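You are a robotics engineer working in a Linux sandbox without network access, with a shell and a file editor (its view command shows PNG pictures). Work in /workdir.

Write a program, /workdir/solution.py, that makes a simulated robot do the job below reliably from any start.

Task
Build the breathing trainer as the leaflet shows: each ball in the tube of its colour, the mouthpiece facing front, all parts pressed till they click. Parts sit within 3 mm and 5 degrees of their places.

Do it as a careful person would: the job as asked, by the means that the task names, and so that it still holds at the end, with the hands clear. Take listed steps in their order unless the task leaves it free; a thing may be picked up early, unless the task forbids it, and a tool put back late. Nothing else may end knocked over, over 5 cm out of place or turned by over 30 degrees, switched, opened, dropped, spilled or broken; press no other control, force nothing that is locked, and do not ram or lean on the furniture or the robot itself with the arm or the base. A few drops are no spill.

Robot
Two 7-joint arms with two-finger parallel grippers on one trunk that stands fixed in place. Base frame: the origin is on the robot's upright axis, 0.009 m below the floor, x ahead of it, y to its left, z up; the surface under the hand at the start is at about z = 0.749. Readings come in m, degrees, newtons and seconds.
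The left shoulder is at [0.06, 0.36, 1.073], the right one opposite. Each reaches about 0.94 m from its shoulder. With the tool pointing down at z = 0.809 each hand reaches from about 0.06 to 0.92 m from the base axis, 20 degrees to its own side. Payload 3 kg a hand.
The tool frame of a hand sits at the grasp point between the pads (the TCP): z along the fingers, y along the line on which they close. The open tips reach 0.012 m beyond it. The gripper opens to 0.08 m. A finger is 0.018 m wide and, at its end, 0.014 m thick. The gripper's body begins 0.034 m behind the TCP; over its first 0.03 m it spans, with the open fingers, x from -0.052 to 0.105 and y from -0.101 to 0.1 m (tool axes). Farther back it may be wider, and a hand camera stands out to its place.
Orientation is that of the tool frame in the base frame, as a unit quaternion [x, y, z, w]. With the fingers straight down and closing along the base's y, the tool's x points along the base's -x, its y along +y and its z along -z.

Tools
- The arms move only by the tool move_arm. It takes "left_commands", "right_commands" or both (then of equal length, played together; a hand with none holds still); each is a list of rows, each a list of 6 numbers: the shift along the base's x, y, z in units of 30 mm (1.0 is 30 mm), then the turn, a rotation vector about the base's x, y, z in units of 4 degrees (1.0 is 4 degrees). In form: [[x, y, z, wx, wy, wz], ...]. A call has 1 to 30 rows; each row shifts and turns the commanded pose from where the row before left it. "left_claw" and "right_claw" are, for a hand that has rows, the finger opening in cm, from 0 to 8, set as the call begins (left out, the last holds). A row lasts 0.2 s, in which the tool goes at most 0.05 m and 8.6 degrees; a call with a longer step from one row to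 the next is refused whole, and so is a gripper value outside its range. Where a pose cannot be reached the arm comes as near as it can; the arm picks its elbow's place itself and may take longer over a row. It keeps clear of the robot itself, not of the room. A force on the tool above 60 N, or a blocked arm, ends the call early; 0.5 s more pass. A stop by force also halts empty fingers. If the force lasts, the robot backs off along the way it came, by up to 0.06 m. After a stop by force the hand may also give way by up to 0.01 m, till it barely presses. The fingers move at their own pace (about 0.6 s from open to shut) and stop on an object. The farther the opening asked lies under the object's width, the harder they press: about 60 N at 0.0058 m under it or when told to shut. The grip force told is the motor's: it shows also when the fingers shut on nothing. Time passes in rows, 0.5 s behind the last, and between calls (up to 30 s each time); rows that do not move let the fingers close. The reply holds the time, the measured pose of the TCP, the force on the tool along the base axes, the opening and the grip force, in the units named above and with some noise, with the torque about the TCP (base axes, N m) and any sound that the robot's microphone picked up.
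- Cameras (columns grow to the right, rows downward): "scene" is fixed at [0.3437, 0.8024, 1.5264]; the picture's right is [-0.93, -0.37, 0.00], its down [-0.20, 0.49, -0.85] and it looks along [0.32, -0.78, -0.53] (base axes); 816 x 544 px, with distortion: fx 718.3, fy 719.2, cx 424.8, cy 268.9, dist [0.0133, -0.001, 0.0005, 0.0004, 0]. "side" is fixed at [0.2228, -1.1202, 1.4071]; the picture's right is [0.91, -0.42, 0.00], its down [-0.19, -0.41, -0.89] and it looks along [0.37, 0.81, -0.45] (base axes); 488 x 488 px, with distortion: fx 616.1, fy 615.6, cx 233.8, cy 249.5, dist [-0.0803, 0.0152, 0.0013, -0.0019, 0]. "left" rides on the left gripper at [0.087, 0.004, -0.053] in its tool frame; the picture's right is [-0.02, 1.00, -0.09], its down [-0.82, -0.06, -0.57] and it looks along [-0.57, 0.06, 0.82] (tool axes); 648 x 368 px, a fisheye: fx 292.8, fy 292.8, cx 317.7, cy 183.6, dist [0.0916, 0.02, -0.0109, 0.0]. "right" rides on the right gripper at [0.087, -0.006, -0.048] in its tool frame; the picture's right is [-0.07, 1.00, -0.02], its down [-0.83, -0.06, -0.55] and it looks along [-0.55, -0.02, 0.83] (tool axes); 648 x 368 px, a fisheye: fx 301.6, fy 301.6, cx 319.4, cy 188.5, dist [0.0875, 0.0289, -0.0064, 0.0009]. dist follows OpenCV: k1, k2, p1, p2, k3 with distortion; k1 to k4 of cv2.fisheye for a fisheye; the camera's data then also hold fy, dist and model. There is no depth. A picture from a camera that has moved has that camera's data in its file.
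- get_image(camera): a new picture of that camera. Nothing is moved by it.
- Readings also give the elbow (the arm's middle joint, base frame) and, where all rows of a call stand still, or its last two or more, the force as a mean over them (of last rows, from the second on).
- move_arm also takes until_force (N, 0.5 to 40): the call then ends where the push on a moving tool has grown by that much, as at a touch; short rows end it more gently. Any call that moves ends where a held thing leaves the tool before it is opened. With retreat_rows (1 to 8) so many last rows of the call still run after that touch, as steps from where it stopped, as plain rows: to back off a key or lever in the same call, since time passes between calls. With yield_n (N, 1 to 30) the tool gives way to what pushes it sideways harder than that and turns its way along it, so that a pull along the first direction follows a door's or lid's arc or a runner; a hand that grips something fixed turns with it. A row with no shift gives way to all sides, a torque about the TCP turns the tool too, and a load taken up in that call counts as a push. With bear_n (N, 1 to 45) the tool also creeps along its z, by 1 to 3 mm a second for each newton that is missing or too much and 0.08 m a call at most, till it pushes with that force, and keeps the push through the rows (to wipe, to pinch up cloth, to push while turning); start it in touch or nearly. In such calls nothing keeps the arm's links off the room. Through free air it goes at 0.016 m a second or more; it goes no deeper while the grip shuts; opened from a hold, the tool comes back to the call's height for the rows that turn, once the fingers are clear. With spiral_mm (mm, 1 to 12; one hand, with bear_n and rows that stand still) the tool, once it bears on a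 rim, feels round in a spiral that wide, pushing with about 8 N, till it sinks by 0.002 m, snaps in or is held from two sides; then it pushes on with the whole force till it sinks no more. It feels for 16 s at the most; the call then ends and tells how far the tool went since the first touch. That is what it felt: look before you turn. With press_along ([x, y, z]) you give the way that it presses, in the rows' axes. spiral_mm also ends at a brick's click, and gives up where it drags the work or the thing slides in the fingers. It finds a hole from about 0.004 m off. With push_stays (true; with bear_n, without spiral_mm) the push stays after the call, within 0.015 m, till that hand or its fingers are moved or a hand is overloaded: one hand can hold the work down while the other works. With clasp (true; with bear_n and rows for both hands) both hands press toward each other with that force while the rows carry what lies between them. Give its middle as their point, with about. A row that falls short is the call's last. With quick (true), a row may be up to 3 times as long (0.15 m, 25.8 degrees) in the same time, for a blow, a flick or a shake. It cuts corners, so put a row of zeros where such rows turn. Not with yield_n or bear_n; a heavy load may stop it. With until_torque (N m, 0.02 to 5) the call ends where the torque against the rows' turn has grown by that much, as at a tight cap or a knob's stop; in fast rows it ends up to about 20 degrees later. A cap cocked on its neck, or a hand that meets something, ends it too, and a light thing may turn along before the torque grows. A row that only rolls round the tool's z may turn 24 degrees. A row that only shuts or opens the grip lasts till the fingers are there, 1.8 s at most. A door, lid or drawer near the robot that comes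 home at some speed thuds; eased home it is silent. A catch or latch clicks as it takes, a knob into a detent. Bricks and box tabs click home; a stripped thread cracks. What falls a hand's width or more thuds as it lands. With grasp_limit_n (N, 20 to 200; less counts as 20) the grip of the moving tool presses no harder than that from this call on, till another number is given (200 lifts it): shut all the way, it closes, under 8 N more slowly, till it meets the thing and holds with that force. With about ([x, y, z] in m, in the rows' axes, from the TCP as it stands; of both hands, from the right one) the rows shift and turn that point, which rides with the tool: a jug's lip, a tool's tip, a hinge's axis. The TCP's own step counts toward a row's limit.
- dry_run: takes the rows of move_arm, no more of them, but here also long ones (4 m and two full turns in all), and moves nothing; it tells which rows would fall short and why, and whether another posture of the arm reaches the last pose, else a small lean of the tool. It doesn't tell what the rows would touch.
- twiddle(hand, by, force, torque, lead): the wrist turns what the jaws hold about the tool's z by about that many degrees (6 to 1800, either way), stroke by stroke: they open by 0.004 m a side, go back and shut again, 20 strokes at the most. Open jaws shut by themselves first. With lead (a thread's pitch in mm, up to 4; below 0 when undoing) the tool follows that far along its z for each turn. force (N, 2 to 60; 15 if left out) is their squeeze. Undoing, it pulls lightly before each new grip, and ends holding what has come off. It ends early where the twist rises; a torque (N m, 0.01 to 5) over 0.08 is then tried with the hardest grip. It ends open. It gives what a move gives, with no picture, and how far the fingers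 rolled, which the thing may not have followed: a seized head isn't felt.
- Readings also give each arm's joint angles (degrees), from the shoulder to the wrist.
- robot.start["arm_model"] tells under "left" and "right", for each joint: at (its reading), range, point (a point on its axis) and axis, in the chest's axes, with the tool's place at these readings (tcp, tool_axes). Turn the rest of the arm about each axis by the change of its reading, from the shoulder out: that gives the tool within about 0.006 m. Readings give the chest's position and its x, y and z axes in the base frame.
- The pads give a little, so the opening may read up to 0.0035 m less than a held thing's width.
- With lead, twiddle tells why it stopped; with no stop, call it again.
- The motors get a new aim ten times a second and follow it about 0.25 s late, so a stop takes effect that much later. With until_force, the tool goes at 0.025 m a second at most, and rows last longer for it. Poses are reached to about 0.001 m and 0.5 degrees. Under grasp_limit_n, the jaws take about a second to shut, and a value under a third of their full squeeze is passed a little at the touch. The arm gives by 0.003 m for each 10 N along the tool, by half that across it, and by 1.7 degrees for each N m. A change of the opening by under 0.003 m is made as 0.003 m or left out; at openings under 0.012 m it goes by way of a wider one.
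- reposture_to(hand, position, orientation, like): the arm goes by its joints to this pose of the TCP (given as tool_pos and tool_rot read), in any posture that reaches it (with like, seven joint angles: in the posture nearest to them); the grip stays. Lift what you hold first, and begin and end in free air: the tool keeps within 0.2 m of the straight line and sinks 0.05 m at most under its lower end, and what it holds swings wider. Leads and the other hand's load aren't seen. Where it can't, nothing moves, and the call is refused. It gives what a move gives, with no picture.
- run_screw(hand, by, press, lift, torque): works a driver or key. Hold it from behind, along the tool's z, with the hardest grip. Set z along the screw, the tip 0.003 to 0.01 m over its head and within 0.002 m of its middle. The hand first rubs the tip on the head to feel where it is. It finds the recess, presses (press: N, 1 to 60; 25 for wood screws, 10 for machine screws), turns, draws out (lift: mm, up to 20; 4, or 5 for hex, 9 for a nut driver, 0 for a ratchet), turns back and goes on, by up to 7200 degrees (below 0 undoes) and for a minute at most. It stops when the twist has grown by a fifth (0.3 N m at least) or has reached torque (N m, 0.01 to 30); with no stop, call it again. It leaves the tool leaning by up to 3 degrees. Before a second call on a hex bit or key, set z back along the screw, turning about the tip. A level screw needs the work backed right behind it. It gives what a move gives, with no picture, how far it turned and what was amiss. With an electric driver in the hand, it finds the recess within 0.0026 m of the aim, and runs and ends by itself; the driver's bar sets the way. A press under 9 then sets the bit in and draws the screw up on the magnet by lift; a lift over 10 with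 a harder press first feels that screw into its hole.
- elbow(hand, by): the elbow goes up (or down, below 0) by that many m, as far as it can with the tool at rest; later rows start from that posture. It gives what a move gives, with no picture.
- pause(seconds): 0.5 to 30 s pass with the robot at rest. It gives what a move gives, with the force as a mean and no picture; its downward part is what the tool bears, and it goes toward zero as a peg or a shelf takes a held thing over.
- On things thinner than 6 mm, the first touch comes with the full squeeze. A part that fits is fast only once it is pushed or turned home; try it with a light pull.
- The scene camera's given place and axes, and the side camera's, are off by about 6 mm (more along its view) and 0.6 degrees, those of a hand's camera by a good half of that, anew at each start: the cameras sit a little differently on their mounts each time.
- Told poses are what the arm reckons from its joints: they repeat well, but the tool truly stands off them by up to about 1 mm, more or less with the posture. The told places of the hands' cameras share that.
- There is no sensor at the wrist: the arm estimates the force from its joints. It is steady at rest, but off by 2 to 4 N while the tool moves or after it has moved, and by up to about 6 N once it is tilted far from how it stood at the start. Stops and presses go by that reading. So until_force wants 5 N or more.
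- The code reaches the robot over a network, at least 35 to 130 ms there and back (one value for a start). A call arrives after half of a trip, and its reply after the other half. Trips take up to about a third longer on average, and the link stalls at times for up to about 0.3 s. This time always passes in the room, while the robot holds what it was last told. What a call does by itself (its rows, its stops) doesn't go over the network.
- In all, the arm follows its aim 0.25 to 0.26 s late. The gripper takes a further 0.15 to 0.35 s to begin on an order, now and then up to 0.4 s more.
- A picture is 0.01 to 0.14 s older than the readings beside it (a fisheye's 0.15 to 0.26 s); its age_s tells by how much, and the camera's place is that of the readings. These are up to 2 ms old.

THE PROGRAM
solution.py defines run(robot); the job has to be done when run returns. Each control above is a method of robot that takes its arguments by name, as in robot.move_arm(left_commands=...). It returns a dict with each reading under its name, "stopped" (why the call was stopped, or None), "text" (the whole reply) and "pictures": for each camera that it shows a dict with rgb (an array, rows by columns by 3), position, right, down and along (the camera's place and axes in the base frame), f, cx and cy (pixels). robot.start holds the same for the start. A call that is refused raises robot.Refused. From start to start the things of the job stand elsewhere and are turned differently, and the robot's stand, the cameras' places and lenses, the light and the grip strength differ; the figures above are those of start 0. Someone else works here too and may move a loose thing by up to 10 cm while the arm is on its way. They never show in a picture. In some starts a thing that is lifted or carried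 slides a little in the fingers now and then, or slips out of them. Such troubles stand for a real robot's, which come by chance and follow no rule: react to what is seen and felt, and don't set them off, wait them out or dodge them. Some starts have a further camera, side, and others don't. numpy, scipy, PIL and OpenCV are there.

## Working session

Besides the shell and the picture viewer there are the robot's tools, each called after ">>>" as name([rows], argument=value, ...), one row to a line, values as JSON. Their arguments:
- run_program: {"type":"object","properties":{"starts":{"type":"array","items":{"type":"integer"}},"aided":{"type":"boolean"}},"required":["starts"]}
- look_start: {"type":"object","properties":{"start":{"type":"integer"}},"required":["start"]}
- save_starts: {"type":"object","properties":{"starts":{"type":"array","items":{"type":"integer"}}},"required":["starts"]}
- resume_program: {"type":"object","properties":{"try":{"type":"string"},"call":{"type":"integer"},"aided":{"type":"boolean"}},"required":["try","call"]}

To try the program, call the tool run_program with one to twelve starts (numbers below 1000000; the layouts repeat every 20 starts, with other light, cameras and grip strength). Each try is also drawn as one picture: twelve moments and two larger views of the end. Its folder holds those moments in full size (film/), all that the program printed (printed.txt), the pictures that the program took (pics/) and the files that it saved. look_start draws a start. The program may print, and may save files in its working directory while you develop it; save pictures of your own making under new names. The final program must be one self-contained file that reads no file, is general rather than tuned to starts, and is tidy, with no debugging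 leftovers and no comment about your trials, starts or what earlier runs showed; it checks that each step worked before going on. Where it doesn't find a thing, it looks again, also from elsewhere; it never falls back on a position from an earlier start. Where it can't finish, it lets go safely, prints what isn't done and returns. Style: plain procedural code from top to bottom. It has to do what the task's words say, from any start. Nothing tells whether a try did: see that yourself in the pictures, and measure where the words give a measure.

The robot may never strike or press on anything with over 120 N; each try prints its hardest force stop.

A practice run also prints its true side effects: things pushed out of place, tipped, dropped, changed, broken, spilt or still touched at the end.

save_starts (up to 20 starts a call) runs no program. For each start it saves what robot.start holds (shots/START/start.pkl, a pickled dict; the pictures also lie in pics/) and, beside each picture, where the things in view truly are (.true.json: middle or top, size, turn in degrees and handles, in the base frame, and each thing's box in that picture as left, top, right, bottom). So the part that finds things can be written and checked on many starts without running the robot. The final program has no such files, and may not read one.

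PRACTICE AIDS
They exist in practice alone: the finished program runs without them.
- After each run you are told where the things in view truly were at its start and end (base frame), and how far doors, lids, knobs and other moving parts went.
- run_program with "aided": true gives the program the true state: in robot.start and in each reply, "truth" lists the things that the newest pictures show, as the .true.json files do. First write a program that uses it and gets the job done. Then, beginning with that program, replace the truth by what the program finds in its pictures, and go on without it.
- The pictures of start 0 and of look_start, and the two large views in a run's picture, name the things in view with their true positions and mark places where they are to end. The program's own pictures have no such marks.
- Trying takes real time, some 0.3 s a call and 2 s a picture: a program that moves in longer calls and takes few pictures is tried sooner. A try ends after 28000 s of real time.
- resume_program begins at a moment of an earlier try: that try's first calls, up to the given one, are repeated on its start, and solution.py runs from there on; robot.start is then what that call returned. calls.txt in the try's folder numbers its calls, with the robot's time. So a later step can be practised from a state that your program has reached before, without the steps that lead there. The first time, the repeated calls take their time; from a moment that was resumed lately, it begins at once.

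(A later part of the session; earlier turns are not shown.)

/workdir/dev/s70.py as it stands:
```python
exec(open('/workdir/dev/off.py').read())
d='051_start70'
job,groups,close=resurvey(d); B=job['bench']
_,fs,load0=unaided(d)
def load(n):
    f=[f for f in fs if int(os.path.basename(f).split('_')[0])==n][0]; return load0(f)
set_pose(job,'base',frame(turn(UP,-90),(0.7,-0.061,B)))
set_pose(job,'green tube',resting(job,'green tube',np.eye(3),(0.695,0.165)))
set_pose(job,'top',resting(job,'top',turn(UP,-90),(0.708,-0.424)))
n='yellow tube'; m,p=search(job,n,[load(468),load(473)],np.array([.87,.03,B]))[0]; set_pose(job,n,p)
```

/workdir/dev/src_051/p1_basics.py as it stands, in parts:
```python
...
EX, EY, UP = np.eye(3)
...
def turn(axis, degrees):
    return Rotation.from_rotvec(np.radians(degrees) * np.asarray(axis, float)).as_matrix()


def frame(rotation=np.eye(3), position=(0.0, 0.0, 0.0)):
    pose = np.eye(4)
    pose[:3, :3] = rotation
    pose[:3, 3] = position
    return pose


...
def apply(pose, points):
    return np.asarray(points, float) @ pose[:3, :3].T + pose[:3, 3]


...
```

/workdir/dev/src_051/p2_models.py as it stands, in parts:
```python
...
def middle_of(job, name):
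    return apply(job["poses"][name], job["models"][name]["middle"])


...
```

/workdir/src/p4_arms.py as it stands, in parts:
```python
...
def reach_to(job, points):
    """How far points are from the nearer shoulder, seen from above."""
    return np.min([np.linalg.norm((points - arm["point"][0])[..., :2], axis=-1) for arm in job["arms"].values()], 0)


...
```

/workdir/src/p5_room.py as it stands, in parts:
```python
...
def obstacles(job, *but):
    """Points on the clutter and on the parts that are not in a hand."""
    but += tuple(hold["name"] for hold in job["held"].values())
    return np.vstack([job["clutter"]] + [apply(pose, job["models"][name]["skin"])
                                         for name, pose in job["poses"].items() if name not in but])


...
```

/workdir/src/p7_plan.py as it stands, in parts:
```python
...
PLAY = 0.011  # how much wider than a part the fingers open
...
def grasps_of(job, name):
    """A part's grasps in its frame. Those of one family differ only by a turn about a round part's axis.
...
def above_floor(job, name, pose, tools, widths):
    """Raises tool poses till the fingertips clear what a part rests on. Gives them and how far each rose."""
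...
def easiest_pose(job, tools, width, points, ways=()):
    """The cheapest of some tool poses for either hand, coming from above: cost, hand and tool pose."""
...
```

```bash
cd /workdir && cat src/p8_handle.py
```

```text
# ---------------------------------------------------------------- handling

HARDEST_PRESS = 53.0
SWIVEL_OPENING = 0.068
EDGE_GAP = 0.035  # the trainer is kept at least this far from the bench's edge


def still_holds(job, hand):
    return hand in job["held"] and opening(job, hand) > 0.6 * job["held"][hand]["width"]


def grip(job, hand, name, width):
    """Shuts the fingers on a part and checks that they stop at its width."""
    set_fingers(job, hand, 0.0, grasp_limit_n=30 if "ball" in name else 200)
    call(job, "pause", seconds=0.5)
    if not -0.0055 < opening(job, hand) - width < 0.004:
        set_fingers(job, hand, max(width, opening(job, hand)) + PLAY)
        back_off(job, hand)
        raise Setback("the fingers did not get the %s" % name)


def take_hold(job, hand, name):
    """Notes that a hand has a part; the fingers have centred it."""
    pose = np.linalg.inv(tool_pose(job, hand)) @ job["poses"][name]
    edges = apply(pose, job["models"][name]["at"])
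    across = edges[(np.abs(edges[:, [0, 2]]) < 0.01).all(1), 1]
    pose[1, 3] -= (across.min(initial=0) + across.max(initial=0)) / 2
    job["clicked"] = False
    job["held"] = {hand: {"name": name, "pose": pose, "width": opening(job, hand), "lay": job["poses"][name]}}


def back_off(job, hand, distance=0.05):
    """Draws the fingers back along their length."""
    steer(job, hand, tool_pose(job, hand) @ frame(position=-distance * UP), pace=0.01)


def let_go(job, hand, play=0.007):
    job["held"].pop(hand, None)
    set_fingers(job, hand, opening(job, hand) + play)
    call(job, "pause", seconds=0.5)
    back_off(job, hand)


def slid_pose(job, hand, views):
    """The agreement and pose that a held part has at best if it slid or swivelled in the fingers.

    Strokes that a pose takes out of sight count as missed."""
    hold, tool, found = job["held"][hand], tool_pose(job, hand), []
    expected = strokes_shown(job, hold["name"], tool @ hold["pose"], views) + 1
    slides = np.array(list(product(np.arange(-8, 9), [0], np.arange(-8, 9)))) * 0.003
    for tilt in range(-40, 41, 8):
        guesses = tool @ frame(turn(EY, tilt)) @ shifted([hold["pose"]] * len(slides), slides)
        scores = paint_score(job, hold["name"], guesses, views) - 3 * np.linalg.norm(slides, axis=1)
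        for guess, freedom in product(guesses[np.argsort(-scores)[:2]], [2.0] if tilt else [2.0, 0.02]):
            spread = (0.001, 0.0001, 0.001, 0.02, freedom, 0.1 * freedom)
            pose, agreed = fit(job, hold["name"], guess, views, tool, spread, (9, 6, 4, 2))
            shown = min(1.0, strokes_shown(job, hold["name"], pose, views) / expected)
            found.append((agreed * shown - 0.015 * freedom, pose))
    return best_first(found)[0]


def measure_hold(job, hand, views):
    """Measures how a part sits in the fingers; one picture must be clear about a change. Tells of a likely slide."""
    if not still_holds(job, hand):
        raise Setback("a part left the fingers")
    hold, tool = job["held"][hand], tool_pose(job, hand)
    name, corners = hold["name"], job["models"][hold["name"]]["corners"]
    if "ball" in name:
        return False
    pose, agreed = fit(job, name, tool @ hold["pose"], views, tool, [0.0001] * 3 + [0.02] * 3, (3, 2))
    rival, slid = slid_pose(job, hand, views)
    far = np.linalg.norm(apply(slid, corners) - apply(pose, corners), axis=1).max() > 0.004
    proven = rival > max(agreed + 0.03, 0.3) if len(views) > 1 else far and rival > agreed + 0.25
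    job["poses"][name] = slid if proven else pose
    hold["pose"] = np.linalg.inv(tool) @ job["poses"][name]
    return far and rival > agreed + 0.1


def check_hold(job, hand, doubt):
    """Looks at what a hand holds; in doubt, also from the side with the other hand. Gives the pictures."""
    views = [take_picture(job, hand)]
    if measure_hold(job, hand, views) or doubt:
        middle = middle_of(job, job["held"][hand]["name"])
        views += peek(job, OTHER[hand], middle, unit(middle - camera_pose(job, views[0])[:3, 3]))
        measure_hold(job, hand, views)
    return views


def pick(job, name, route, views):
    """Takes a part up, after a last look from just above it."""
    hand, width = route["hand"], route["width"]
    park(job, OTHER[hand])
    set_fingers(job, hand, width + PLAY)
    travel(job, hand, job["poses"][name] @ route["grasp"] @ frame(position=-HOVER * UP))
    view = take_picture(job, hand)
    pose = fit_on_bench(job, name, job["poses"][name], views + [view], (4, 2))[0]
    if fit_on_bench(job, name, pose, [view], (3, 2))[1] < 0.3:
        raise Setback("the %s is no longer where it was" % name)
    set_pose(job, name, pose)
    tool = above_floor(job, name, pose, (pose @ route["grasp"])[None], width)[0][0]
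    if move(job, hand, [tool @ frame(position=-0.025 * UP)], until_force=8):
        move(job, hand, [tool], until_force=8)
    leeway = min(0.004 + 0.0015 * len(job["misses"]), 0.011)
    job["misses"].extend(finger_ends(tool_pose(job, hand), width))
    if np.linalg.norm((tool_pose(job, hand) - tool)[:3, 3]) > leeway:
        back_off(job, hand)
        raise Setback("the fingers met something on their way to the %s" % name)
    grip(job, hand, name, width)
    job["misses"].clear()
    take_hold(job, hand, name)
    steer(job, hand, shifted(tool, 0.025 * UP), pace=0.008)
    measure_hold(job, hand, [take_picture(job, hand)])


def hand_over(job, giver, grasps, costs):
    """Passes a part, low over a free place, to the other hand, which takes it by a grasp that suits its seat."""
    hold, taker = job["held"][giver], OTHER[giver]
    name, give = hold["name"], np.linalg.inv(hold["pose"])
    cost, k, pose = plan_handover(job, giver, give, hold["width"], grasps, costs, 20, 0.0015)
    if not np.isfinite(cost):
        raise Setback("the %s can't be passed on as it is held" % name)
    grasp, width = grasps["tool"][k], grasps["width"][k]
    places = [spot + height * UP for _, spot in free_spots(job, obstacles(job), 0.04, 6, (0.68, 0.0, job["bench"]))
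              for height in (0.08, 0.13, 0.19, 0.26)]
    pose = cheapest((cost + 1.0, pose), meeting(job, giver, give, grasp, places))[1]
    travel(job, giver, pose @ give)
    set_fingers(job, taker, width + PLAY)
    travel(job, taker, pose @ grasp @ frame(position=-HOVER * UP))
    measure_hold(job, giver, [take_picture(job, hand) for hand in HANDS])
    tools = [job["poses"][name] @ grasp @ frame(position=-back * UP) for back in (0.0, 0.002, 0.004)]
    free = hand_gaps(job, giver, tool_pose(job, giver), hold["width"], tools, width) > 0.0005
    if not free.any():
        raise Setback("the %s has slid too far to be passed on" % name)
    tool = tools[free.argmax()]
    steer(job, taker, tool @ frame(position=-0.03 * UP), until_force=10)
    steer(job, taker, tool, until_force=10)
    grip(job, taker, name, width)
    take_hold(job, taker, name)
    job["held"][taker]["lay"] = hold["lay"]
    let_go(job, giver, PLAY)
    park(job, giver)


def get_hold(job, name, route, views):
    """Picks a part up and, if the route says so, passes it on. Gives the hand that holds it then."""
    pick(job, name, route, views)
    if route["onward"]:
        hand_over(job, route["hand"], *route["onward"])
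    return next(iter(job["held"]))


def spare_places(job, name, lay, keep_free):
    """Goals (cost and pose) at which a part can wait in easy reach, upright or as it lay."""
    model, goals = job["models"][name], []
    front = heading(job["poses"]["base"][:3, 0]) if job["fitted"] else -90.0
    points = np.vstack([obstacles(job, name), keep_free])
    for extra, rotation in [(0.0, np.eye(3))] + [(1.0, lay[:3, :3])] * bool(lay[2, 2] < 0.9):
        radius = np.linalg.norm(((model["corners"] - model["middle"]) @ rotation.T)[:, :2], axis=1).max()
        for cost, spot in free_spots(job, points, radius, 4, lay[:3, 3]):
            for yaw in [0] if model["round"] and not extra else range(-180, 180, 30):
                goals.append((cost + extra + abs(yaw) / 90 * (not extra),
                              resting(job, name, turn(UP, front + yaw) @ rotation, spot)))
    return goals


def feel_down(job, hand, goal):
    """Goes slowly toward a pose till the tool meets something. Tells whether it did."""
    job["idle"] = np.array(job["reading"][hand + "_ft_force"])
    return not move(job, hand, [goal], pace=0.002, until_force=6)


def put_down(job, hand, goals):
    """Sets what a hand holds on the bench, by touch."""
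    for first in (True, False):
        cost, tool = placing(job, hand, goals)
        if not np.isfinite(cost):
            raise Setback("there is no place to put the %s down" % job["held"][hand]["name"])
        if first or np.abs(shifted(tool, 0.03 * UP) - tool_pose(job, hand)).max() > 0.025:
            travel(job, hand, shifted(tool, 0.03 * UP))
        if first:
            measure_hold(job, hand, [take_picture(job, hand)])
    feel_down(job, hand, shifted(tool, -0.005 * UP))
    let_go(job, hand)


def touch(job, hand, tool, width, beyond):
    """Lowers the fingertips to a pose and beyond till they meet something. Tells whether they did."""
    park(job, OTHER[hand])
    set_fingers(job, hand, width)
    travel(job, hand, shifted(tool, 0.02 * UP))
    return feel_down(job, hand, shifted(tool, -beyond * UP))


def nudge(job, hand, step, twist=(0.0, 0.0, 0.0), count=1):
    """Shifts and turns the pose that the arm aims at, which lies beyond a pressing tool. Tells whether it went."""
    rows = [(np.append(step / 0.03, np.divide(twist, 4.0)) / count).tolist()] * count
    return not call(job, "move_arm", **{hand + "_commands": rows})["stopped"]


def press(job, hand, limit, lowest, spin=0.0):
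    """Pushes straight down till a little past a click, or to a force or a height; turns by spin; then eases off.

    The arm bends under the push, so its sideways force and its turn are taken out as it goes."""
    start, aimed, turned = tool_pose(job, hand), np.zeros(3), np.zeros(3)
    tool, force = start, force_on(job, hand)
    while tool[2, 3] > lowest and force[2] < limit and aimed[2] > -0.06:
        step = 0.00015 * force + 0.3 * (start - tool)[:3, 3]
        step[2] = -np.clip((limit - force[2]) / 5000, 0.001, 0.002)
        twist = 0.7 * twist_between(tool, start)
        if not nudge(job, hand, step, twist):
            return
        aimed, turned, tool, force = aimed + step, turned + twist, tool_pose(job, hand), force_on(job, hand)
        if job["clicked"] and not spin:
            limit = min(limit, force[2] + 3)
    if not spin or nudge(job, hand, np.zeros(3), spin * UP, 12):
        nudge(job, hand, (tool - start)[:3, 3] - aimed, twist_between(start, tool) - turned, 6)


def grip_in_place(job, name, goal):
    """Grips a part of the trainer by a grasp that also suits a goal. Gives the hand."""
    route = plan_route(job, name, [(0.0, goal)], False, name != "base")
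    if not route or touch(job, route["hand"], job["poses"][name] @ route["grasp"], route["width"] + PLAY, 0.0):
        raise Setback("there is no room to grip the %s" % name)
    grip(job, route["hand"], name, route["width"])
    return route["hand"]


def room_to_slide(job, name, way, points):
    """The least gap, seen from above, that a part keeps to points when it slides along a way."""
    skin, others = apply(job["poses"][name], job["models"][name]["skin"]), cKDTree(points[:, :2])
    return min(others.query((skin + share * way)[:, :2])[0].min() for share in (0.35, 0.7, 1.0))


def plan_drag(job, name):
    """How a fingertip best slides a flat part toward the arms: cost, hand, tool pose and way."""
    points, middle, best = obstacles(job, name), middle_of(job, name), (np.inf, None, None, None)
    height = apply(job["poses"][name], job["models"][name]["skin"])[:, 2].max()
    for length, bearing in product((0.13, 0.09, 0.05), range(90, 271, 15)) if name == "top" else []:
        way = length * turn(UP, bearing) @ EX
        room = room_to_slide(job, name, way, points)
        extra = 30 * max(0.72, reach_to(job, middle + way)) + 4 * ramp(room, 0.04, 0)
        if room > 0.005 and within_bench(job, middle + way) > 0.07 and extra < best[0]:
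            spots = [middle + ahead * unit(way) for ahead in (0.014, 0.03, 0.045)]
            spots = [np.append(spot[:2], height) for spot in spots if gap_to(job, name, spot) < -0.007]
            cost, hand, tool = fingertip_pose(job, spots, 0.01, points, range(-60, 61, 15), ways=[way])
            best = cheapest(best, (cost + extra, hand, tool, way))
    return best


def drag(job, name):
    """Slides a flat part toward the arms under a fingertip. Tells whether there was a way to."""
    cost, hand, tool, way = plan_drag(job, name)
    if not np.isfinite(cost):
        return False
    if touch(job, hand, tool, 0.01, 0.006):
        move(job, hand, [shifted(tool_pose(job, hand), way)], pace=0.005, bear_n=7, press_along=[0, 0, -1])
        job["poses"][name] = shifted(job["poses"][name], way)
    steer(job, hand, shifted(tool_pose(job, hand), 0.04 * UP))
    return True


def plan_swivel(job, name):
    """How the fingers best come down askew round a far, lying part: cost, hand and tool pose."""
    pose, tools = job["poses"][name], np.zeros((0, 4, 4))
    if abs(pose[2, 2]) < 0.9 and reach_to(job, middle_of(job, name)) > 0.8:
        grasps, others = pose @ grasps_of(job, name)["tool"], cKDTree(obstacles(job, name)[:, :2])
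        for place, skew in product(np.unique(grasps[:, :3, 3], axis=0), (-35, -25, 25, 35)):
            about = frame(turn(UP, skew), place) @ frame(position=-place)
            if others.query(apply(about @ pose, job["models"][name]["skin"])[:, :2])[0].min() > 0.005:
                tools = np.vstack([tools, about @ grasps[(grasps[:, :3, 3] == place).all(1)]])
    tools, rise = above_floor(job, name, pose, tools, SWIVEL_OPENING - PLAY)
    return easiest_pose(job, tools[rise < 0.007], SWIVEL_OPENING, obstacles(job))


def swivel(job, name):
    """Turns a lying part toward an arm by shutting the fingers on it askew. Tells whether there was a way to."""
    cost, hand, tool = plan_swivel(job, name)
    if not np.isfinite(cost):
        return False
    if not touch(job, hand, tool, SWIVEL_OPENING, 0.0):
        set_fingers(job, hand, 0.0, grasp_limit_n=20)
        call(job, "pause", seconds=0.5)
    let_go(job, hand, PLAY)
    return True


def edge_gap(job, base):
    """How far a base stands from the bench's front edge."""
    return within_bench(job, apply(base, job["models"]["base"]["corners"])).min()


def site_cost(job, base):
    """What speaks against working on a base in a pose: its reach, its turn and the bench's edge."""
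    reach = np.sum(((base[:2, 3] - (0.64, 0.0)) / (0.07, 0.1)) ** 2)
    corners = apply(base, job["models"]["base"]["corners"])
    edge = 4 * edge_risk(job, corners).max() + 10 * ramp(edge_gap(job, base), 0.06, 0.0)
    return reach + (wrap(heading(base[:3, 0]) + 90) / 25) ** 2 + edge


def trainer_slides(job):
    """Free straight ways along which the trainer can slide to another place of work, each after its cost."""
    base, points = job["poses"]["base"], obstacles(job, "base", *job["fitted"])
    points = thinned(points[np.linalg.norm(points - base[:3, 3], axis=1) < 0.6] * (1, 1, 0), 0.003)
    ways = [np.array([x, y, base[2, 3]]) - base[:3, 3]
            for x, y in product(np.linspace(0.6, 0.72, 5), np.linspace(-0.2, 0.2, 9))]
    return [(site_cost(job, shifted(base, way)) + 10 * np.linalg.norm(way), way) for way in ways
            if edge_gap(job, shifted(base, way)) > EDGE_GAP + 0.01 and room_to_slide(job, "base", way, points) > 0.012]


def slide_trainer(job, slides):
    """Slides the trainer along the cheapest of some ways. Tells whether there was one."""
    cost, way = cheapest((np.inf, None), *slides)
    if not np.isfinite(cost):
        return False
    before = job["poses"]["base"]
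    locate(job, "base")
    if np.linalg.norm((job["poses"]["base"] - before)[:3, 3]) > 0.01:
        raise Setback("the base is no longer where it was")
    handle = next((name for name in ("filter", "top") if name in job["fitted"]
                   and plan_route(job, name, [(0.0, job["poses"][name])], False)), "base")
    hand = grip_in_place(job, handle, job["poses"][handle])
    start = tool_pose(job, hand)
    move(job, hand, [shifted(start, way)], pace=0.005, until_force=15)
    set_pose(job, "base", shifted(job["poses"]["base"], (tool_pose(job, hand) - start)[:3, 3] * [1, 1, 0]))
    let_go(job, hand)
    locate(job, "base")
    return True


def relocate(job, name, goals, views, may_hand_over=False):
    """Carries a part to one of some goals on the bench. Tells whether there was a way to."""
    route = plan_route(job, name, goals, may_hand_over)
    if route:
        put_down(job, get_hold(job, name, route, views), goals)
    return bool(route)


def stand_up(job, name, views):
    """Sets a lying part upright on a free place between the arms. Tells whether there was a way to."""
    goals = spare_places(job, name, frame(position=(0.6, 0.0, job["bench"])), work_area(job, job["poses"]["base"]))
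    return job["poses"][name][2, 2] < 0.9 and "ball" not in name and relocate(job, name, goals, views, True)


def move_aside(job, name, keep_free):
    """Brings a loose part to a free place in easy reach, or at least into reach. Tells whether there was a way to."""
    views = locate(job, name)
    goals = spare_places(job, name, job["poses"][name], keep_free)
    return relocate(job, name, goals, views) or drag(job, name) or swivel(job, name)


def work_area(job, base):
    """Points on the bench under and round a base, where the hands need room."""
    x, y = np.meshgrid(np.arange(-0.1, 0.101, 0.01), np.arange(-0.14, 0.081, 0.01))
    return apply(base, np.stack([x.ravel(), y.ravel(), 0 * x.ravel()], 1) * job["scale"])


def note_loss(job, name):
    """Guesses where a part is that left the hand: in its seat if it was over it, else on the bench."""
    pose, model = job["poses"][name], job["models"][name]
    if name != "base" and np.linalg.norm((seat_of(job, name)[0] - pose)[:2, 3]) < 0.012:
        set_fitted(job, job["fitted"], [name])
    else:
        rest = max(model["rests"], key=lambda rest: rest @ pose[2, :3])
        set_pose(job, name, resting(job, name, swing(pose[:3, :3] @ rest, UP) @ pose[:3, :3], middle_of(job, name)))


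def free_hands(job):
    """Lifts the hands off the work and sets down what one still holds."""
    call(job, "pause", seconds=1.0)
    for hand in sorted(HANDS, key=lambda hand: hand in job["held"]):
        if hand in job["held"] and (job["clicked"] or not still_holds(job, hand)):
            hold = job["held"].pop(hand)
            set_fingers(job, hand, hold["width"] + 0.007)
            note_loss(job, hold["name"])
        if hand in job["held"]:
            hold = job["held"][hand]
            move(job, hand, [shifted(tool_pose(job, hand), 0.02 * UP)], pace=0.01)
            keep_free = work_area(job, job["poses"]["base"])[:0 if hold["name"] == "base" else None]
            goals = spare_places(job, hold["name"], hold["lay"], keep_free) + [(6.0, hold["lay"])]
            put_down(job, hand, [(cost + 1.5 * job["dice"].random(), goal) for cost, goal in goals])
        elif tool_pose(job, hand)[2, 3] < job["bench"] + 0.3:
            if job["reading"][hand + "_grasp_force"] > 5:
                set_fingers(job, hand, opening(job, hand) + 0.007)
            move(job, hand, [tool_pose(job, hand) @ frame(position=-0.03 * UP)], pace=0.01)
        park(job, hand)
```

```bash
cd /workdir && cat src/p9_build.py
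```

```text
# ---------------------------------------------------------------- building

# Where fingertips press on a part that stands in its seat, and how far they are open (mm).
PRESS_SPOTS = {"tube": (0, 0, TUBE_LENGTH, 14), "top": (0, -3, 18, 30),
               "filter": (0, 0, FILTER_HEIGHT, 13), "mouthpiece": (0, -1, 19, 26)}


def work_places(job):
    """Poses of the base that face the robot in reach of both hands: cost, pose and the parts in the way."""
    skins = {name: thinned(apply(pose, job["models"][name]["skin"]), 0.008)
             for name, pose in job["poses"].items() if name != "base"}
    skins["clutter"] = job["clutter"][np.abs(job["clutter"][:, 1]) < 0.35]
    tall = cKDTree(job["clutter"][job["clutter"][:, 2] > job["bench"] + 0.11, :2])
    poses = [frame(turn(UP, yaw), (x, y, job["bench"]))
             for x, y, yaw in product(np.arange(0.58, 0.72, 0.015), np.arange(-0.15, 0.151, 0.015), (-90, -105, -75))]
    places = []
    for pose in [job["poses"]["base"]] + poses:
        cost, blocking = site_cost(job, pose) + 3 * ramp(tall.query(pose[:2, 3])[0], 0.22, 0.12), []
        for name, skin in skins.items():
            x, y, _ = unapply(pose, skin).T / job["scale"]
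            if ((np.abs(x) < 0.085) & (np.abs(y) < 0.071)).any():
                blocking.append(name)
                cost += 100 if name == "clutter" else 4 if "ball" in name else 1.3
            elif ((np.abs(x) < 0.105) & (np.abs(y - 0.02) < 0.16)).any():
                cost += 0.4
        places.append((cost - 0.7 * (not places), pose, blocking if places else []))
    return sorted(places, key=lambda place: place[0])


def bring_base(job):
    """Makes room and carries the base by its post to where both hands can work on it."""
    for _ in range(8):
        _, pose, blocking = work_places(job)[0]
        if pose is job["poses"]["base"]:
            return
        if "clutter" not in blocking and any(move_aside(job, name, work_area(job, pose)) for name in blocking):
            continue
        views = locate(job, "base")
        goals = [(cost, pose) for cost, pose, blocking in work_places(job) if not blocking][:12]
        if goals[0][1] is job["poses"]["base"] or relocate(job, "base", goals, views):
            locate(job, "base")
            return
        if not relocate(job, "base", spare_places(job, "base", job["poses"]["base"], np.zeros((0, 3))), views):
            make_room(job, "base")


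def make_room(job, name):
    """Moves away the nearest loose part that can be moved, or else the trainer."""
    skin = thinned(apply(job["poses"][name], job["models"][name]["skin"]), 0.008)
    gaps = {other: gap_to(job, other, skin).min() for other in job["poses"] if other not in [name, "base"] + job["fitted"]}
    keep_free = np.vstack([work_area(job, job["poses"]["base"]), middle_of(job, name) + lathe([(0.05, 0), (0.12, 0)])])
    if any(move_aside(job, other, keep_free) for other in sorted(gaps, key=gaps.get) if gaps[other] < 0.12):
        return
    grasps, slides = grasps_of(job, name), []
    for cost, way in trainer_slides(job):
        if np.linalg.norm(way) > 0.04:
            moved = dict(job, poses=dict(job["poses"]))
            set_pose(moved, "base", shifted(job["poses"]["base"], way))
            access = min(plan_drag(moved, name)[0], plan_swivel(moved, name)[0] + 3,
                         *(pick_costs(moved, hand, name, grasps)[1].min() for hand in HANDS))
            slides.append((cost if name == "base" else access + 0.3 * cost, way))
    if not slide_trainer(job, slides):
        raise Setback("there is no way to get at the %s" % name)


def keep_off_edge(job):
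    """Slides the trainer back if it has come near the bench's edge."""
    for _ in range(3):
        if edge_gap(job, job["poses"]["base"]) < EDGE_GAP and not slide_trainer(job, trainer_slides(job)):
            make_room(job, "base")


def release_pose(job, name):
    """Where the hand lets go of a part: in its seat, or for a ball in its tube's mouth."""
    seat, depth = seat_of(job, name)
    return (shifted(seat, (depth - 0.001) * UP), 0.004) if "ball" in name else (seat, depth)


def check_base(job, hand, views):
    """Follows the base in pictures; where they don't show it well, the other hand looks."""
    pose, agreed = fit_on_bench(job, "base", job["poses"]["base"], views, (14, 8, 4, 2))
    if agreed < 0.45 or strokes_shown(job, "base", pose, views) < 120:
        aim = apply(job["poses"]["base"], 0.03 * UP)
        views = views + peek(job, OTHER[hand], aim)
        agreed, pose = best_first([rated(job, "base", pose, views)] + search(job, "base", views, aim))[0]
    if agreed < 0.42:
        raise Setback("the base is no longer where it was")
    set_pose(job, "base", pose)


def line_up(job, hand, name, doubt):
    """Brings a held part just over its seat, measuring both on the way. Gives the tool pose that seats it."""
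    for attempt in range(3):
        goal, depth = release_pose(job, name)
        cost, planned = placing(job, hand, [(0.0, goal)])
        if not np.isfinite(cost):
            raise Setback("the %s can't be brought to its seat as it is held" % name)
        from_post = unit((goal[:3, 3] - apply(job["poses"]["base"], POST_Y / 1000 * EY)) * (1, 1, 0))
        aside = 0.024 * from_post * (job["models"][name]["type"] not in ("ball", "top"))
        travel(job, hand, overhead(job, hand, shifted(planned, aside + (depth + 0.03) * UP), 0.0)[0])
        check_base(job, hand, check_hold(job, hand, doubt and not attempt))
        goal, in_hand = release_pose(job, name)[0], job["held"][hand]["pose"]
        if job["models"][name]["round"]:
            rotation = (planned @ in_hand)[:3, :3]
            goal[:3, :3] = swing(rotation[:, 2], UP) @ rotation
        tool = above_floor(job, name, goal, (goal @ np.linalg.inv(in_hand))[None], opening(job, hand))[0][0]
        if np.abs(planned - tool)[:3, :3].max() < 0.06 and np.abs(planned - tool)[:3, 3].max() < 0.006:
            steer(job, hand, shifted(tool, (depth + 0.02) * UP), until_force=8)
            steer(job, hand, shifted(tool, (depth + 0.006) * UP), until_force=8)
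            return tool
    raise Setback("the %s could not be lined up with its seat" % name)


def insert(job, hand, name):
    """Pushes a held part into its seat, as hard as the grip allows, and lets go."""
    for attempt in range(3):
        tool = line_up(job, hand, name, attempt > 0)
        depth = release_pose(job, name)[1]
        feel_down(job, hand, tool)
        if "ball" in name:
            return let_go(job, hand, 0.009)
        inside = tool[2, 3] + depth - 0.005
        if tool_pose(job, hand)[2, 3] > inside:
            press(job, hand, 20 + 6 * attempt, inside - 0.001)
        if tool_pose(job, hand)[2, 3] < inside or job["clicked"]:
            press(job, hand, min(HARDEST_PRESS, job["reading"][hand + "_grasp_force"]), tool[2, 3] - 0.0035)
            return let_go(job, hand)
        steer(job, hand, shifted(tool_pose(job, hand), (depth + 0.01) * UP), pace=0.005)
    raise Setback("the %s does not go into its seat" % name)


def press_home(job, name, pose):
    """Presses a part that stands in its seat with the fingertips; the mouthpiece astride its elbow."""
    *spot, width = np.array(PRESS_SPOTS[job["models"][name]["type"]]) * job["scale"] / 1000
    yaws = heading(pose[:3, 1]) + np.array((0, 180) if name == "mouthpiece" else ANY_TURN)
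    cost, hand, tool = fingertip_pose(job, [apply(pose, spot)], width, obstacles(job, name), range(-35, 36, 10), yaws)
    if not np.isfinite(cost):
        raise Setback("there is no room to press the %s" % name)
    if touch(job, hand, tool, width, 0.005):
        if name == "mouthpiece":
            nudge(job, hand, 0.003 * UP)
            set_fingers(job, hand, 0.0, grasp_limit_n=200)
        press(job, hand, HARDEST_PRESS, tool[2, 3] - 0.012)
        set_fingers(job, hand, width + 0.006 * (name == "mouthpiece"))
    back_off(job, hand)


def ball_shows(job, name, views):
    """Whether a ball's hue shows through its tube, just over the deck."""
    points = apply(seat_of(job, name)[0], sphere(3, 6) * job["scale"] / 1000)
    seen = np.array([np.median(colours_at(job, view, project(job, view, points[None])), 1) for view in views], np.float32)
    hue, saturation, _ = cv2.cvtColor(seen, cv2.COLOR_RGB2HSV)[:, 0].T
    return bool(np.any((np.abs(wrap(hue - PAINTS[name.split()[0]][0])) < 28) & (saturation > 0.15)))


def seen_in_seat(job, name):
    """The pose in which a part is seen to stand in its seat, or None."""
    views = view_trainer(job, name)
    seat, depth = seat_of(job, name)
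    if "ball" in name:
        return seat if ball_shows(job, name, views) else None
    spread = (0.0005, 0.0005, 0.005, 3.0, 3.0, 0.01 if job["models"][name]["round"] else 10.0)
    guesses = [seat @ frame(turn(UP, yaw), rise * UP)
               for yaw in (range(-60, 61, 15) if name == "mouthpiece" else [0]) for rise in (0.0, 0.004, 0.008)]
    agreed, pose = best_first(fit(job, name, guess, views, seat, spread, (10, 7, 4, 2))[::-1] for guess in guesses)[0]
    x, y, z = unapply(seat, pose[:3, 3])
    return pose if agreed > 0.35 and np.hypot(x, y) < 0.004 and -0.003 < z < depth else None


def view_trainer(job, name):
    """Pictures of a part's seat from the front."""
    for _ in range(2):
        base = job["poses"]["base"]
        aim = (middle_of(job, name) + apply(base, 0.03 * UP)) / 2
        views = look(job, aim, 2, 0.21, side=-3 * base[:3, 1])
        pose, agreed = fit_on_bench(job, "base", base, views, (14, 8, 4, 2))
        if agreed > 0.45:
            set_pose(job, "base", pose)
            break
        locate(job, "base")
    return views


def face_front(job, name, pose):
    """Turns a seated part till it is seen to face front; a push keeps the base from turning along."""
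    for _ in range(4):
        if pose is None:
            break
        seat = seat_of(job, name)[0]
        askew = wrap(heading(pose[:3, 0]) - heading(seat[:3, 0]))
        if abs(askew) < 2.5:
            return
        job["poses"][name] = pose
        hand = grip_in_place(job, name, seat)
        push = min(30.0, 0.8 * job["reading"][hand + "_grasp_force"])
        press(job, hand, push, tool_pose(job, hand)[2, 3] - 0.004, -askew)
        let_go(job, hand)
        pose = seen_in_seat(job, name)
    raise Setback("the %s is not seen to face front" % name)


def fetch(job, name):
    """Gets a part into a hand, by a grasp with which it can be seated. Gives that hand."""
    may_hand_over = job["models"][name]["type"] not in ("ball", "mouthpiece")
    for attempt in range(6):
        views = locate(job, name)
        route = plan_route(job, name, [(0.0, release_pose(job, name)[0])], may_hand_over, True)
        if route:
            return get_hold(job, name, route, views)
        if attempt == 3:
            make_room(job, "base")
        elif not (stand_up(job, name, views) or move_aside(job, name, work_area(job, job["poses"]["base"]))):
            make_room(job, name)
    raise Setback("no grasp brings the %s to its seat" % name)


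def fit_part(job, name):
    """Fetches a part, seats it and checks that it is home."""
    before = [other for other in job["fitted"] if other != name]
    if name not in job["fitted"]:
        insert(job, fetch(job, name), name)
    set_fitted(job, before, [name])
    pose = seen_in_seat(job, name)
    for _ in range(2):
        if pose is not None and not job["clicked"] and "ball" not in name:
            press_home(job, name, pose)
            pose = seen_in_seat(job, name)
    if not job["clicked"] and pose is None:
        set_fitted(job, before)
        raise Setback("the %s is not in its seat" % name)
    if not job["clicked"] and pose[2, 3] > job["poses"][name][2, 3] + 0.0025:
        raise Setback("the %s does not go home" % name)
    if name == "mouthpiece":
        face_front(job, name, pose)
    if not job["clicked"] and "ball" not in name:
        print("The %s sits in its place and was pressed hard, but no click was heard." % name)
    set_fitted(job, before + [name])


def persist(job, step, *arguments):
    """Tries a step till it works. Tells whether it did."""
    for attempt in range(9):
        try:
            if attempt or job["held"]:
                free_hands(job)
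            if attempt and step is fit_part:
                locate(job, "base")
            step(job, *arguments)
            return True
        except Exception as trouble:
            print("Setback: %s." % trouble)
    return False


def leave(job):
    """Takes the hands off the work; what can't be set down in a good place is lowered where it is."""
    if not persist(job, free_hands):
        for hand in list(job["held"]):
            feel_down(job, hand, shifted(tool_pose(job, hand), -0.3 * UP))
            set_fingers(job, hand, job["held"].pop(hand)["width"] + PLAY)
        persist(job, free_hands)


def start_job(robot):
    """All that the program knows; the bench's height and the kit's scale are first guesses."""
    job = {"robot": robot, "reading": robot.start, "clicked": False, "idle": np.zeros(3), "misses": [],
           "bench": 0.745, "order": COLOURS, "shapes": kit_shapes(COLOURS), "poses": {}, "held": {}, "fitted": [],
           "gains": {}, "lenses": {}, "clutter": np.zeros((1, 3)), "dice": np.random.default_rng(0),
           "arms": {hand: read_arm(robot.start, hand) for hand in HANDS},
           "mounts": {hand: np.eye(4) for hand in HANDS}}
    for hand in HANDS:
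        camera = make_view(job, hand, robot.start["pictures"][hand])["told"]
        job["lenses"][hand] = np.linalg.inv(tool_pose(job, hand)) @ camera
    set_scale(job, 1.0)
    return job


def run(robot):
    job = start_job(robot)
    ready = persist(job, survey)
    if ready:
        persist(job, bring_base)
    left, middle, right = job["order"]
    to_do = [colour + kind for kind in (" tube", " ball") for colour in (middle, left, right)]
    to_do += ["top", "filter", "mouthpiece"]
    while ready and to_do:
        persist(job, keep_off_edge)
        if not persist(job, fit_part, to_do[0]):
            break
        to_do.pop(0)
    leave(job)
    print("Not done: " + ", ".join(to_do) + "." if to_do else "The breathing trainer is built.")
```

```bash
cd /workdir && cat > dev/t18.py <<'EOF'
exec(open('/workdir/dev/s70.py').read())
pose=job['poses'][n]; print(pose, middle_of(job,n), reach_to(job,middle_of(job,n)))
G=grasps_of(job,n); grasps=pose@G['tool']
others=cKDTree(obstacles(job,n)[:,:2])
for W in (0.068,0.078):
  for place in np.unique(grasps[:,:3,3],axis=0):
    out=[]
    for skew in (-55,-45,-35,-25,-15,15,25,35,45,55):
        about=frame(turn(UP,skew),place)@frame(position=-place)
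        g=others.query(apply(about@pose,job['models'][n]['skin'])[:,:2])[0].min()
        tools=about@grasps[(grasps[:,:3,3]==place).all(1)]
        tools,rise=above_floor(job,n,pose,tools,W-PLAY)
        a=easiest_pose(job,tools[rise<0.007],W,obstacles(job))[0]
        b=easiest_pose(job,tools[rise<0.007],W,obstacles(job,n))[0]
        c=easiest_pose(job,tools[rise<0.012],W,obstacles(job))[0]
        out.append(f"{skew}:g{g*1000:.0f}/{a:.1f}/{b:.1f}/{c:.1f}")
    print(W,place,' '.join(out))
EOF
time python3 dev/t18.py
```

```text
[[-0.    -0.832 -0.555  0.9  ]
 [-0.001  0.555 -0.832  0.067]
 [ 1.     0.    -0.001  0.757]
 [ 0.     0.     0.     1.   ]] [0.871 0.024 0.757] 0.8776489227259555
0.068 [ 0.85  -0.008  0.757] -55:g0/inf/inf/inf -45:g10/inf/inf/inf -35:g21/inf/inf/inf -25:g29/inf/inf/inf -15:g33/inf/inf/inf 15:g38/inf/inf/inf 25:g37/inf/inf/inf 35:g35/inf/inf/inf 45:g34/inf/inf/inf 55:g34/inf/inf/inf
0.068 [0.859 0.006 0.757] -55:g12/inf/inf/inf -45:g22/inf/inf/inf -35:g31/inf/inf/inf -25:g36/inf/inf/inf -15:g37/inf/inf/inf 15:g34/inf/inf/inf 25:g30/inf/inf/inf 35:g25/inf/inf/inf 45:g21/inf/inf/inf 55:g20/inf/inf/inf
0.068 [0.871 0.025 0.757] -55:g30/inf/inf/inf -45:g38/inf/inf/inf -35:g43/inf/inf/inf -25:g45/inf/inf/inf -15:g43/inf/inf/inf 15:g28/inf/inf/inf 25:g21/inf/inf/inf 35:g12/inf/inf/inf 45:g6/inf/inf/inf 55:g7/inf/inf/inf
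0.068 [0.883 0.043 0.757] -55:g48/inf/inf/inf -45:g53/inf/inf/inf -35:g56/inf/inf/inf -25:g54/inf/inf/inf -15:g49/inf/inf/inf 15:g23/inf/inf/inf 25:g11/inf/inf/inf 35:g0/inf/inf/inf 45:g0/inf/inf/inf 55:g0/inf/inf/inf
0.078 [ 0.85  -0.008  0.757] -55:g0/inf/inf/inf -45:g10/inf/inf/inf -35:g21/inf/inf/inf -25:g29/inf/inf/inf -15:g33/inf/inf/inf 15:g38/inf/inf/inf 25:g37/inf/inf/inf 35:g35/inf/inf/inf 45:g34/inf/inf/inf 55:g34/inf/inf/inf
0.078 [0.859 0.006 0.757] -55:g12/inf/inf/inf -45:g22/inf/inf/inf -35:g31/inf/inf/inf -25:g36/inf/inf/inf -15:g37/inf/inf/inf 15:g34/inf/inf/inf 25:g30/inf/inf/inf 35:g25/inf/inf/inf 45:g21/inf/inf/inf 55:g20/inf/inf/inf
0.078 [0.871 0.025 0.757] -55:g30/inf/inf/inf -45:g38/inf/inf/inf -35:g43/inf/inf/inf -25:g45/inf/inf/inf -15:g43/inf/inf/inf 15:g28/inf/inf/inf 25:g21/inf/inf/inf 35:g12/inf/inf/inf 45:g6/inf/inf/inf 55:g7/inf/inf/inf
0.078 [0.883 0.043 0.757] -55:g48/inf/inf/inf -45:g53/inf/inf/inf -35:g56/inf/inf/inf -25:g54/inf/inf/inf -15:g49/inf/inf/inf 15:g23/inf/inf/inf 25:g11/inf/inf/inf 35:g0/inf/inf/inf 45:g0/inf/inf/inf 55:g0/inf/inf/inf
real	0m9.072s
user	0m9.014s
sys	0m0.164s
```

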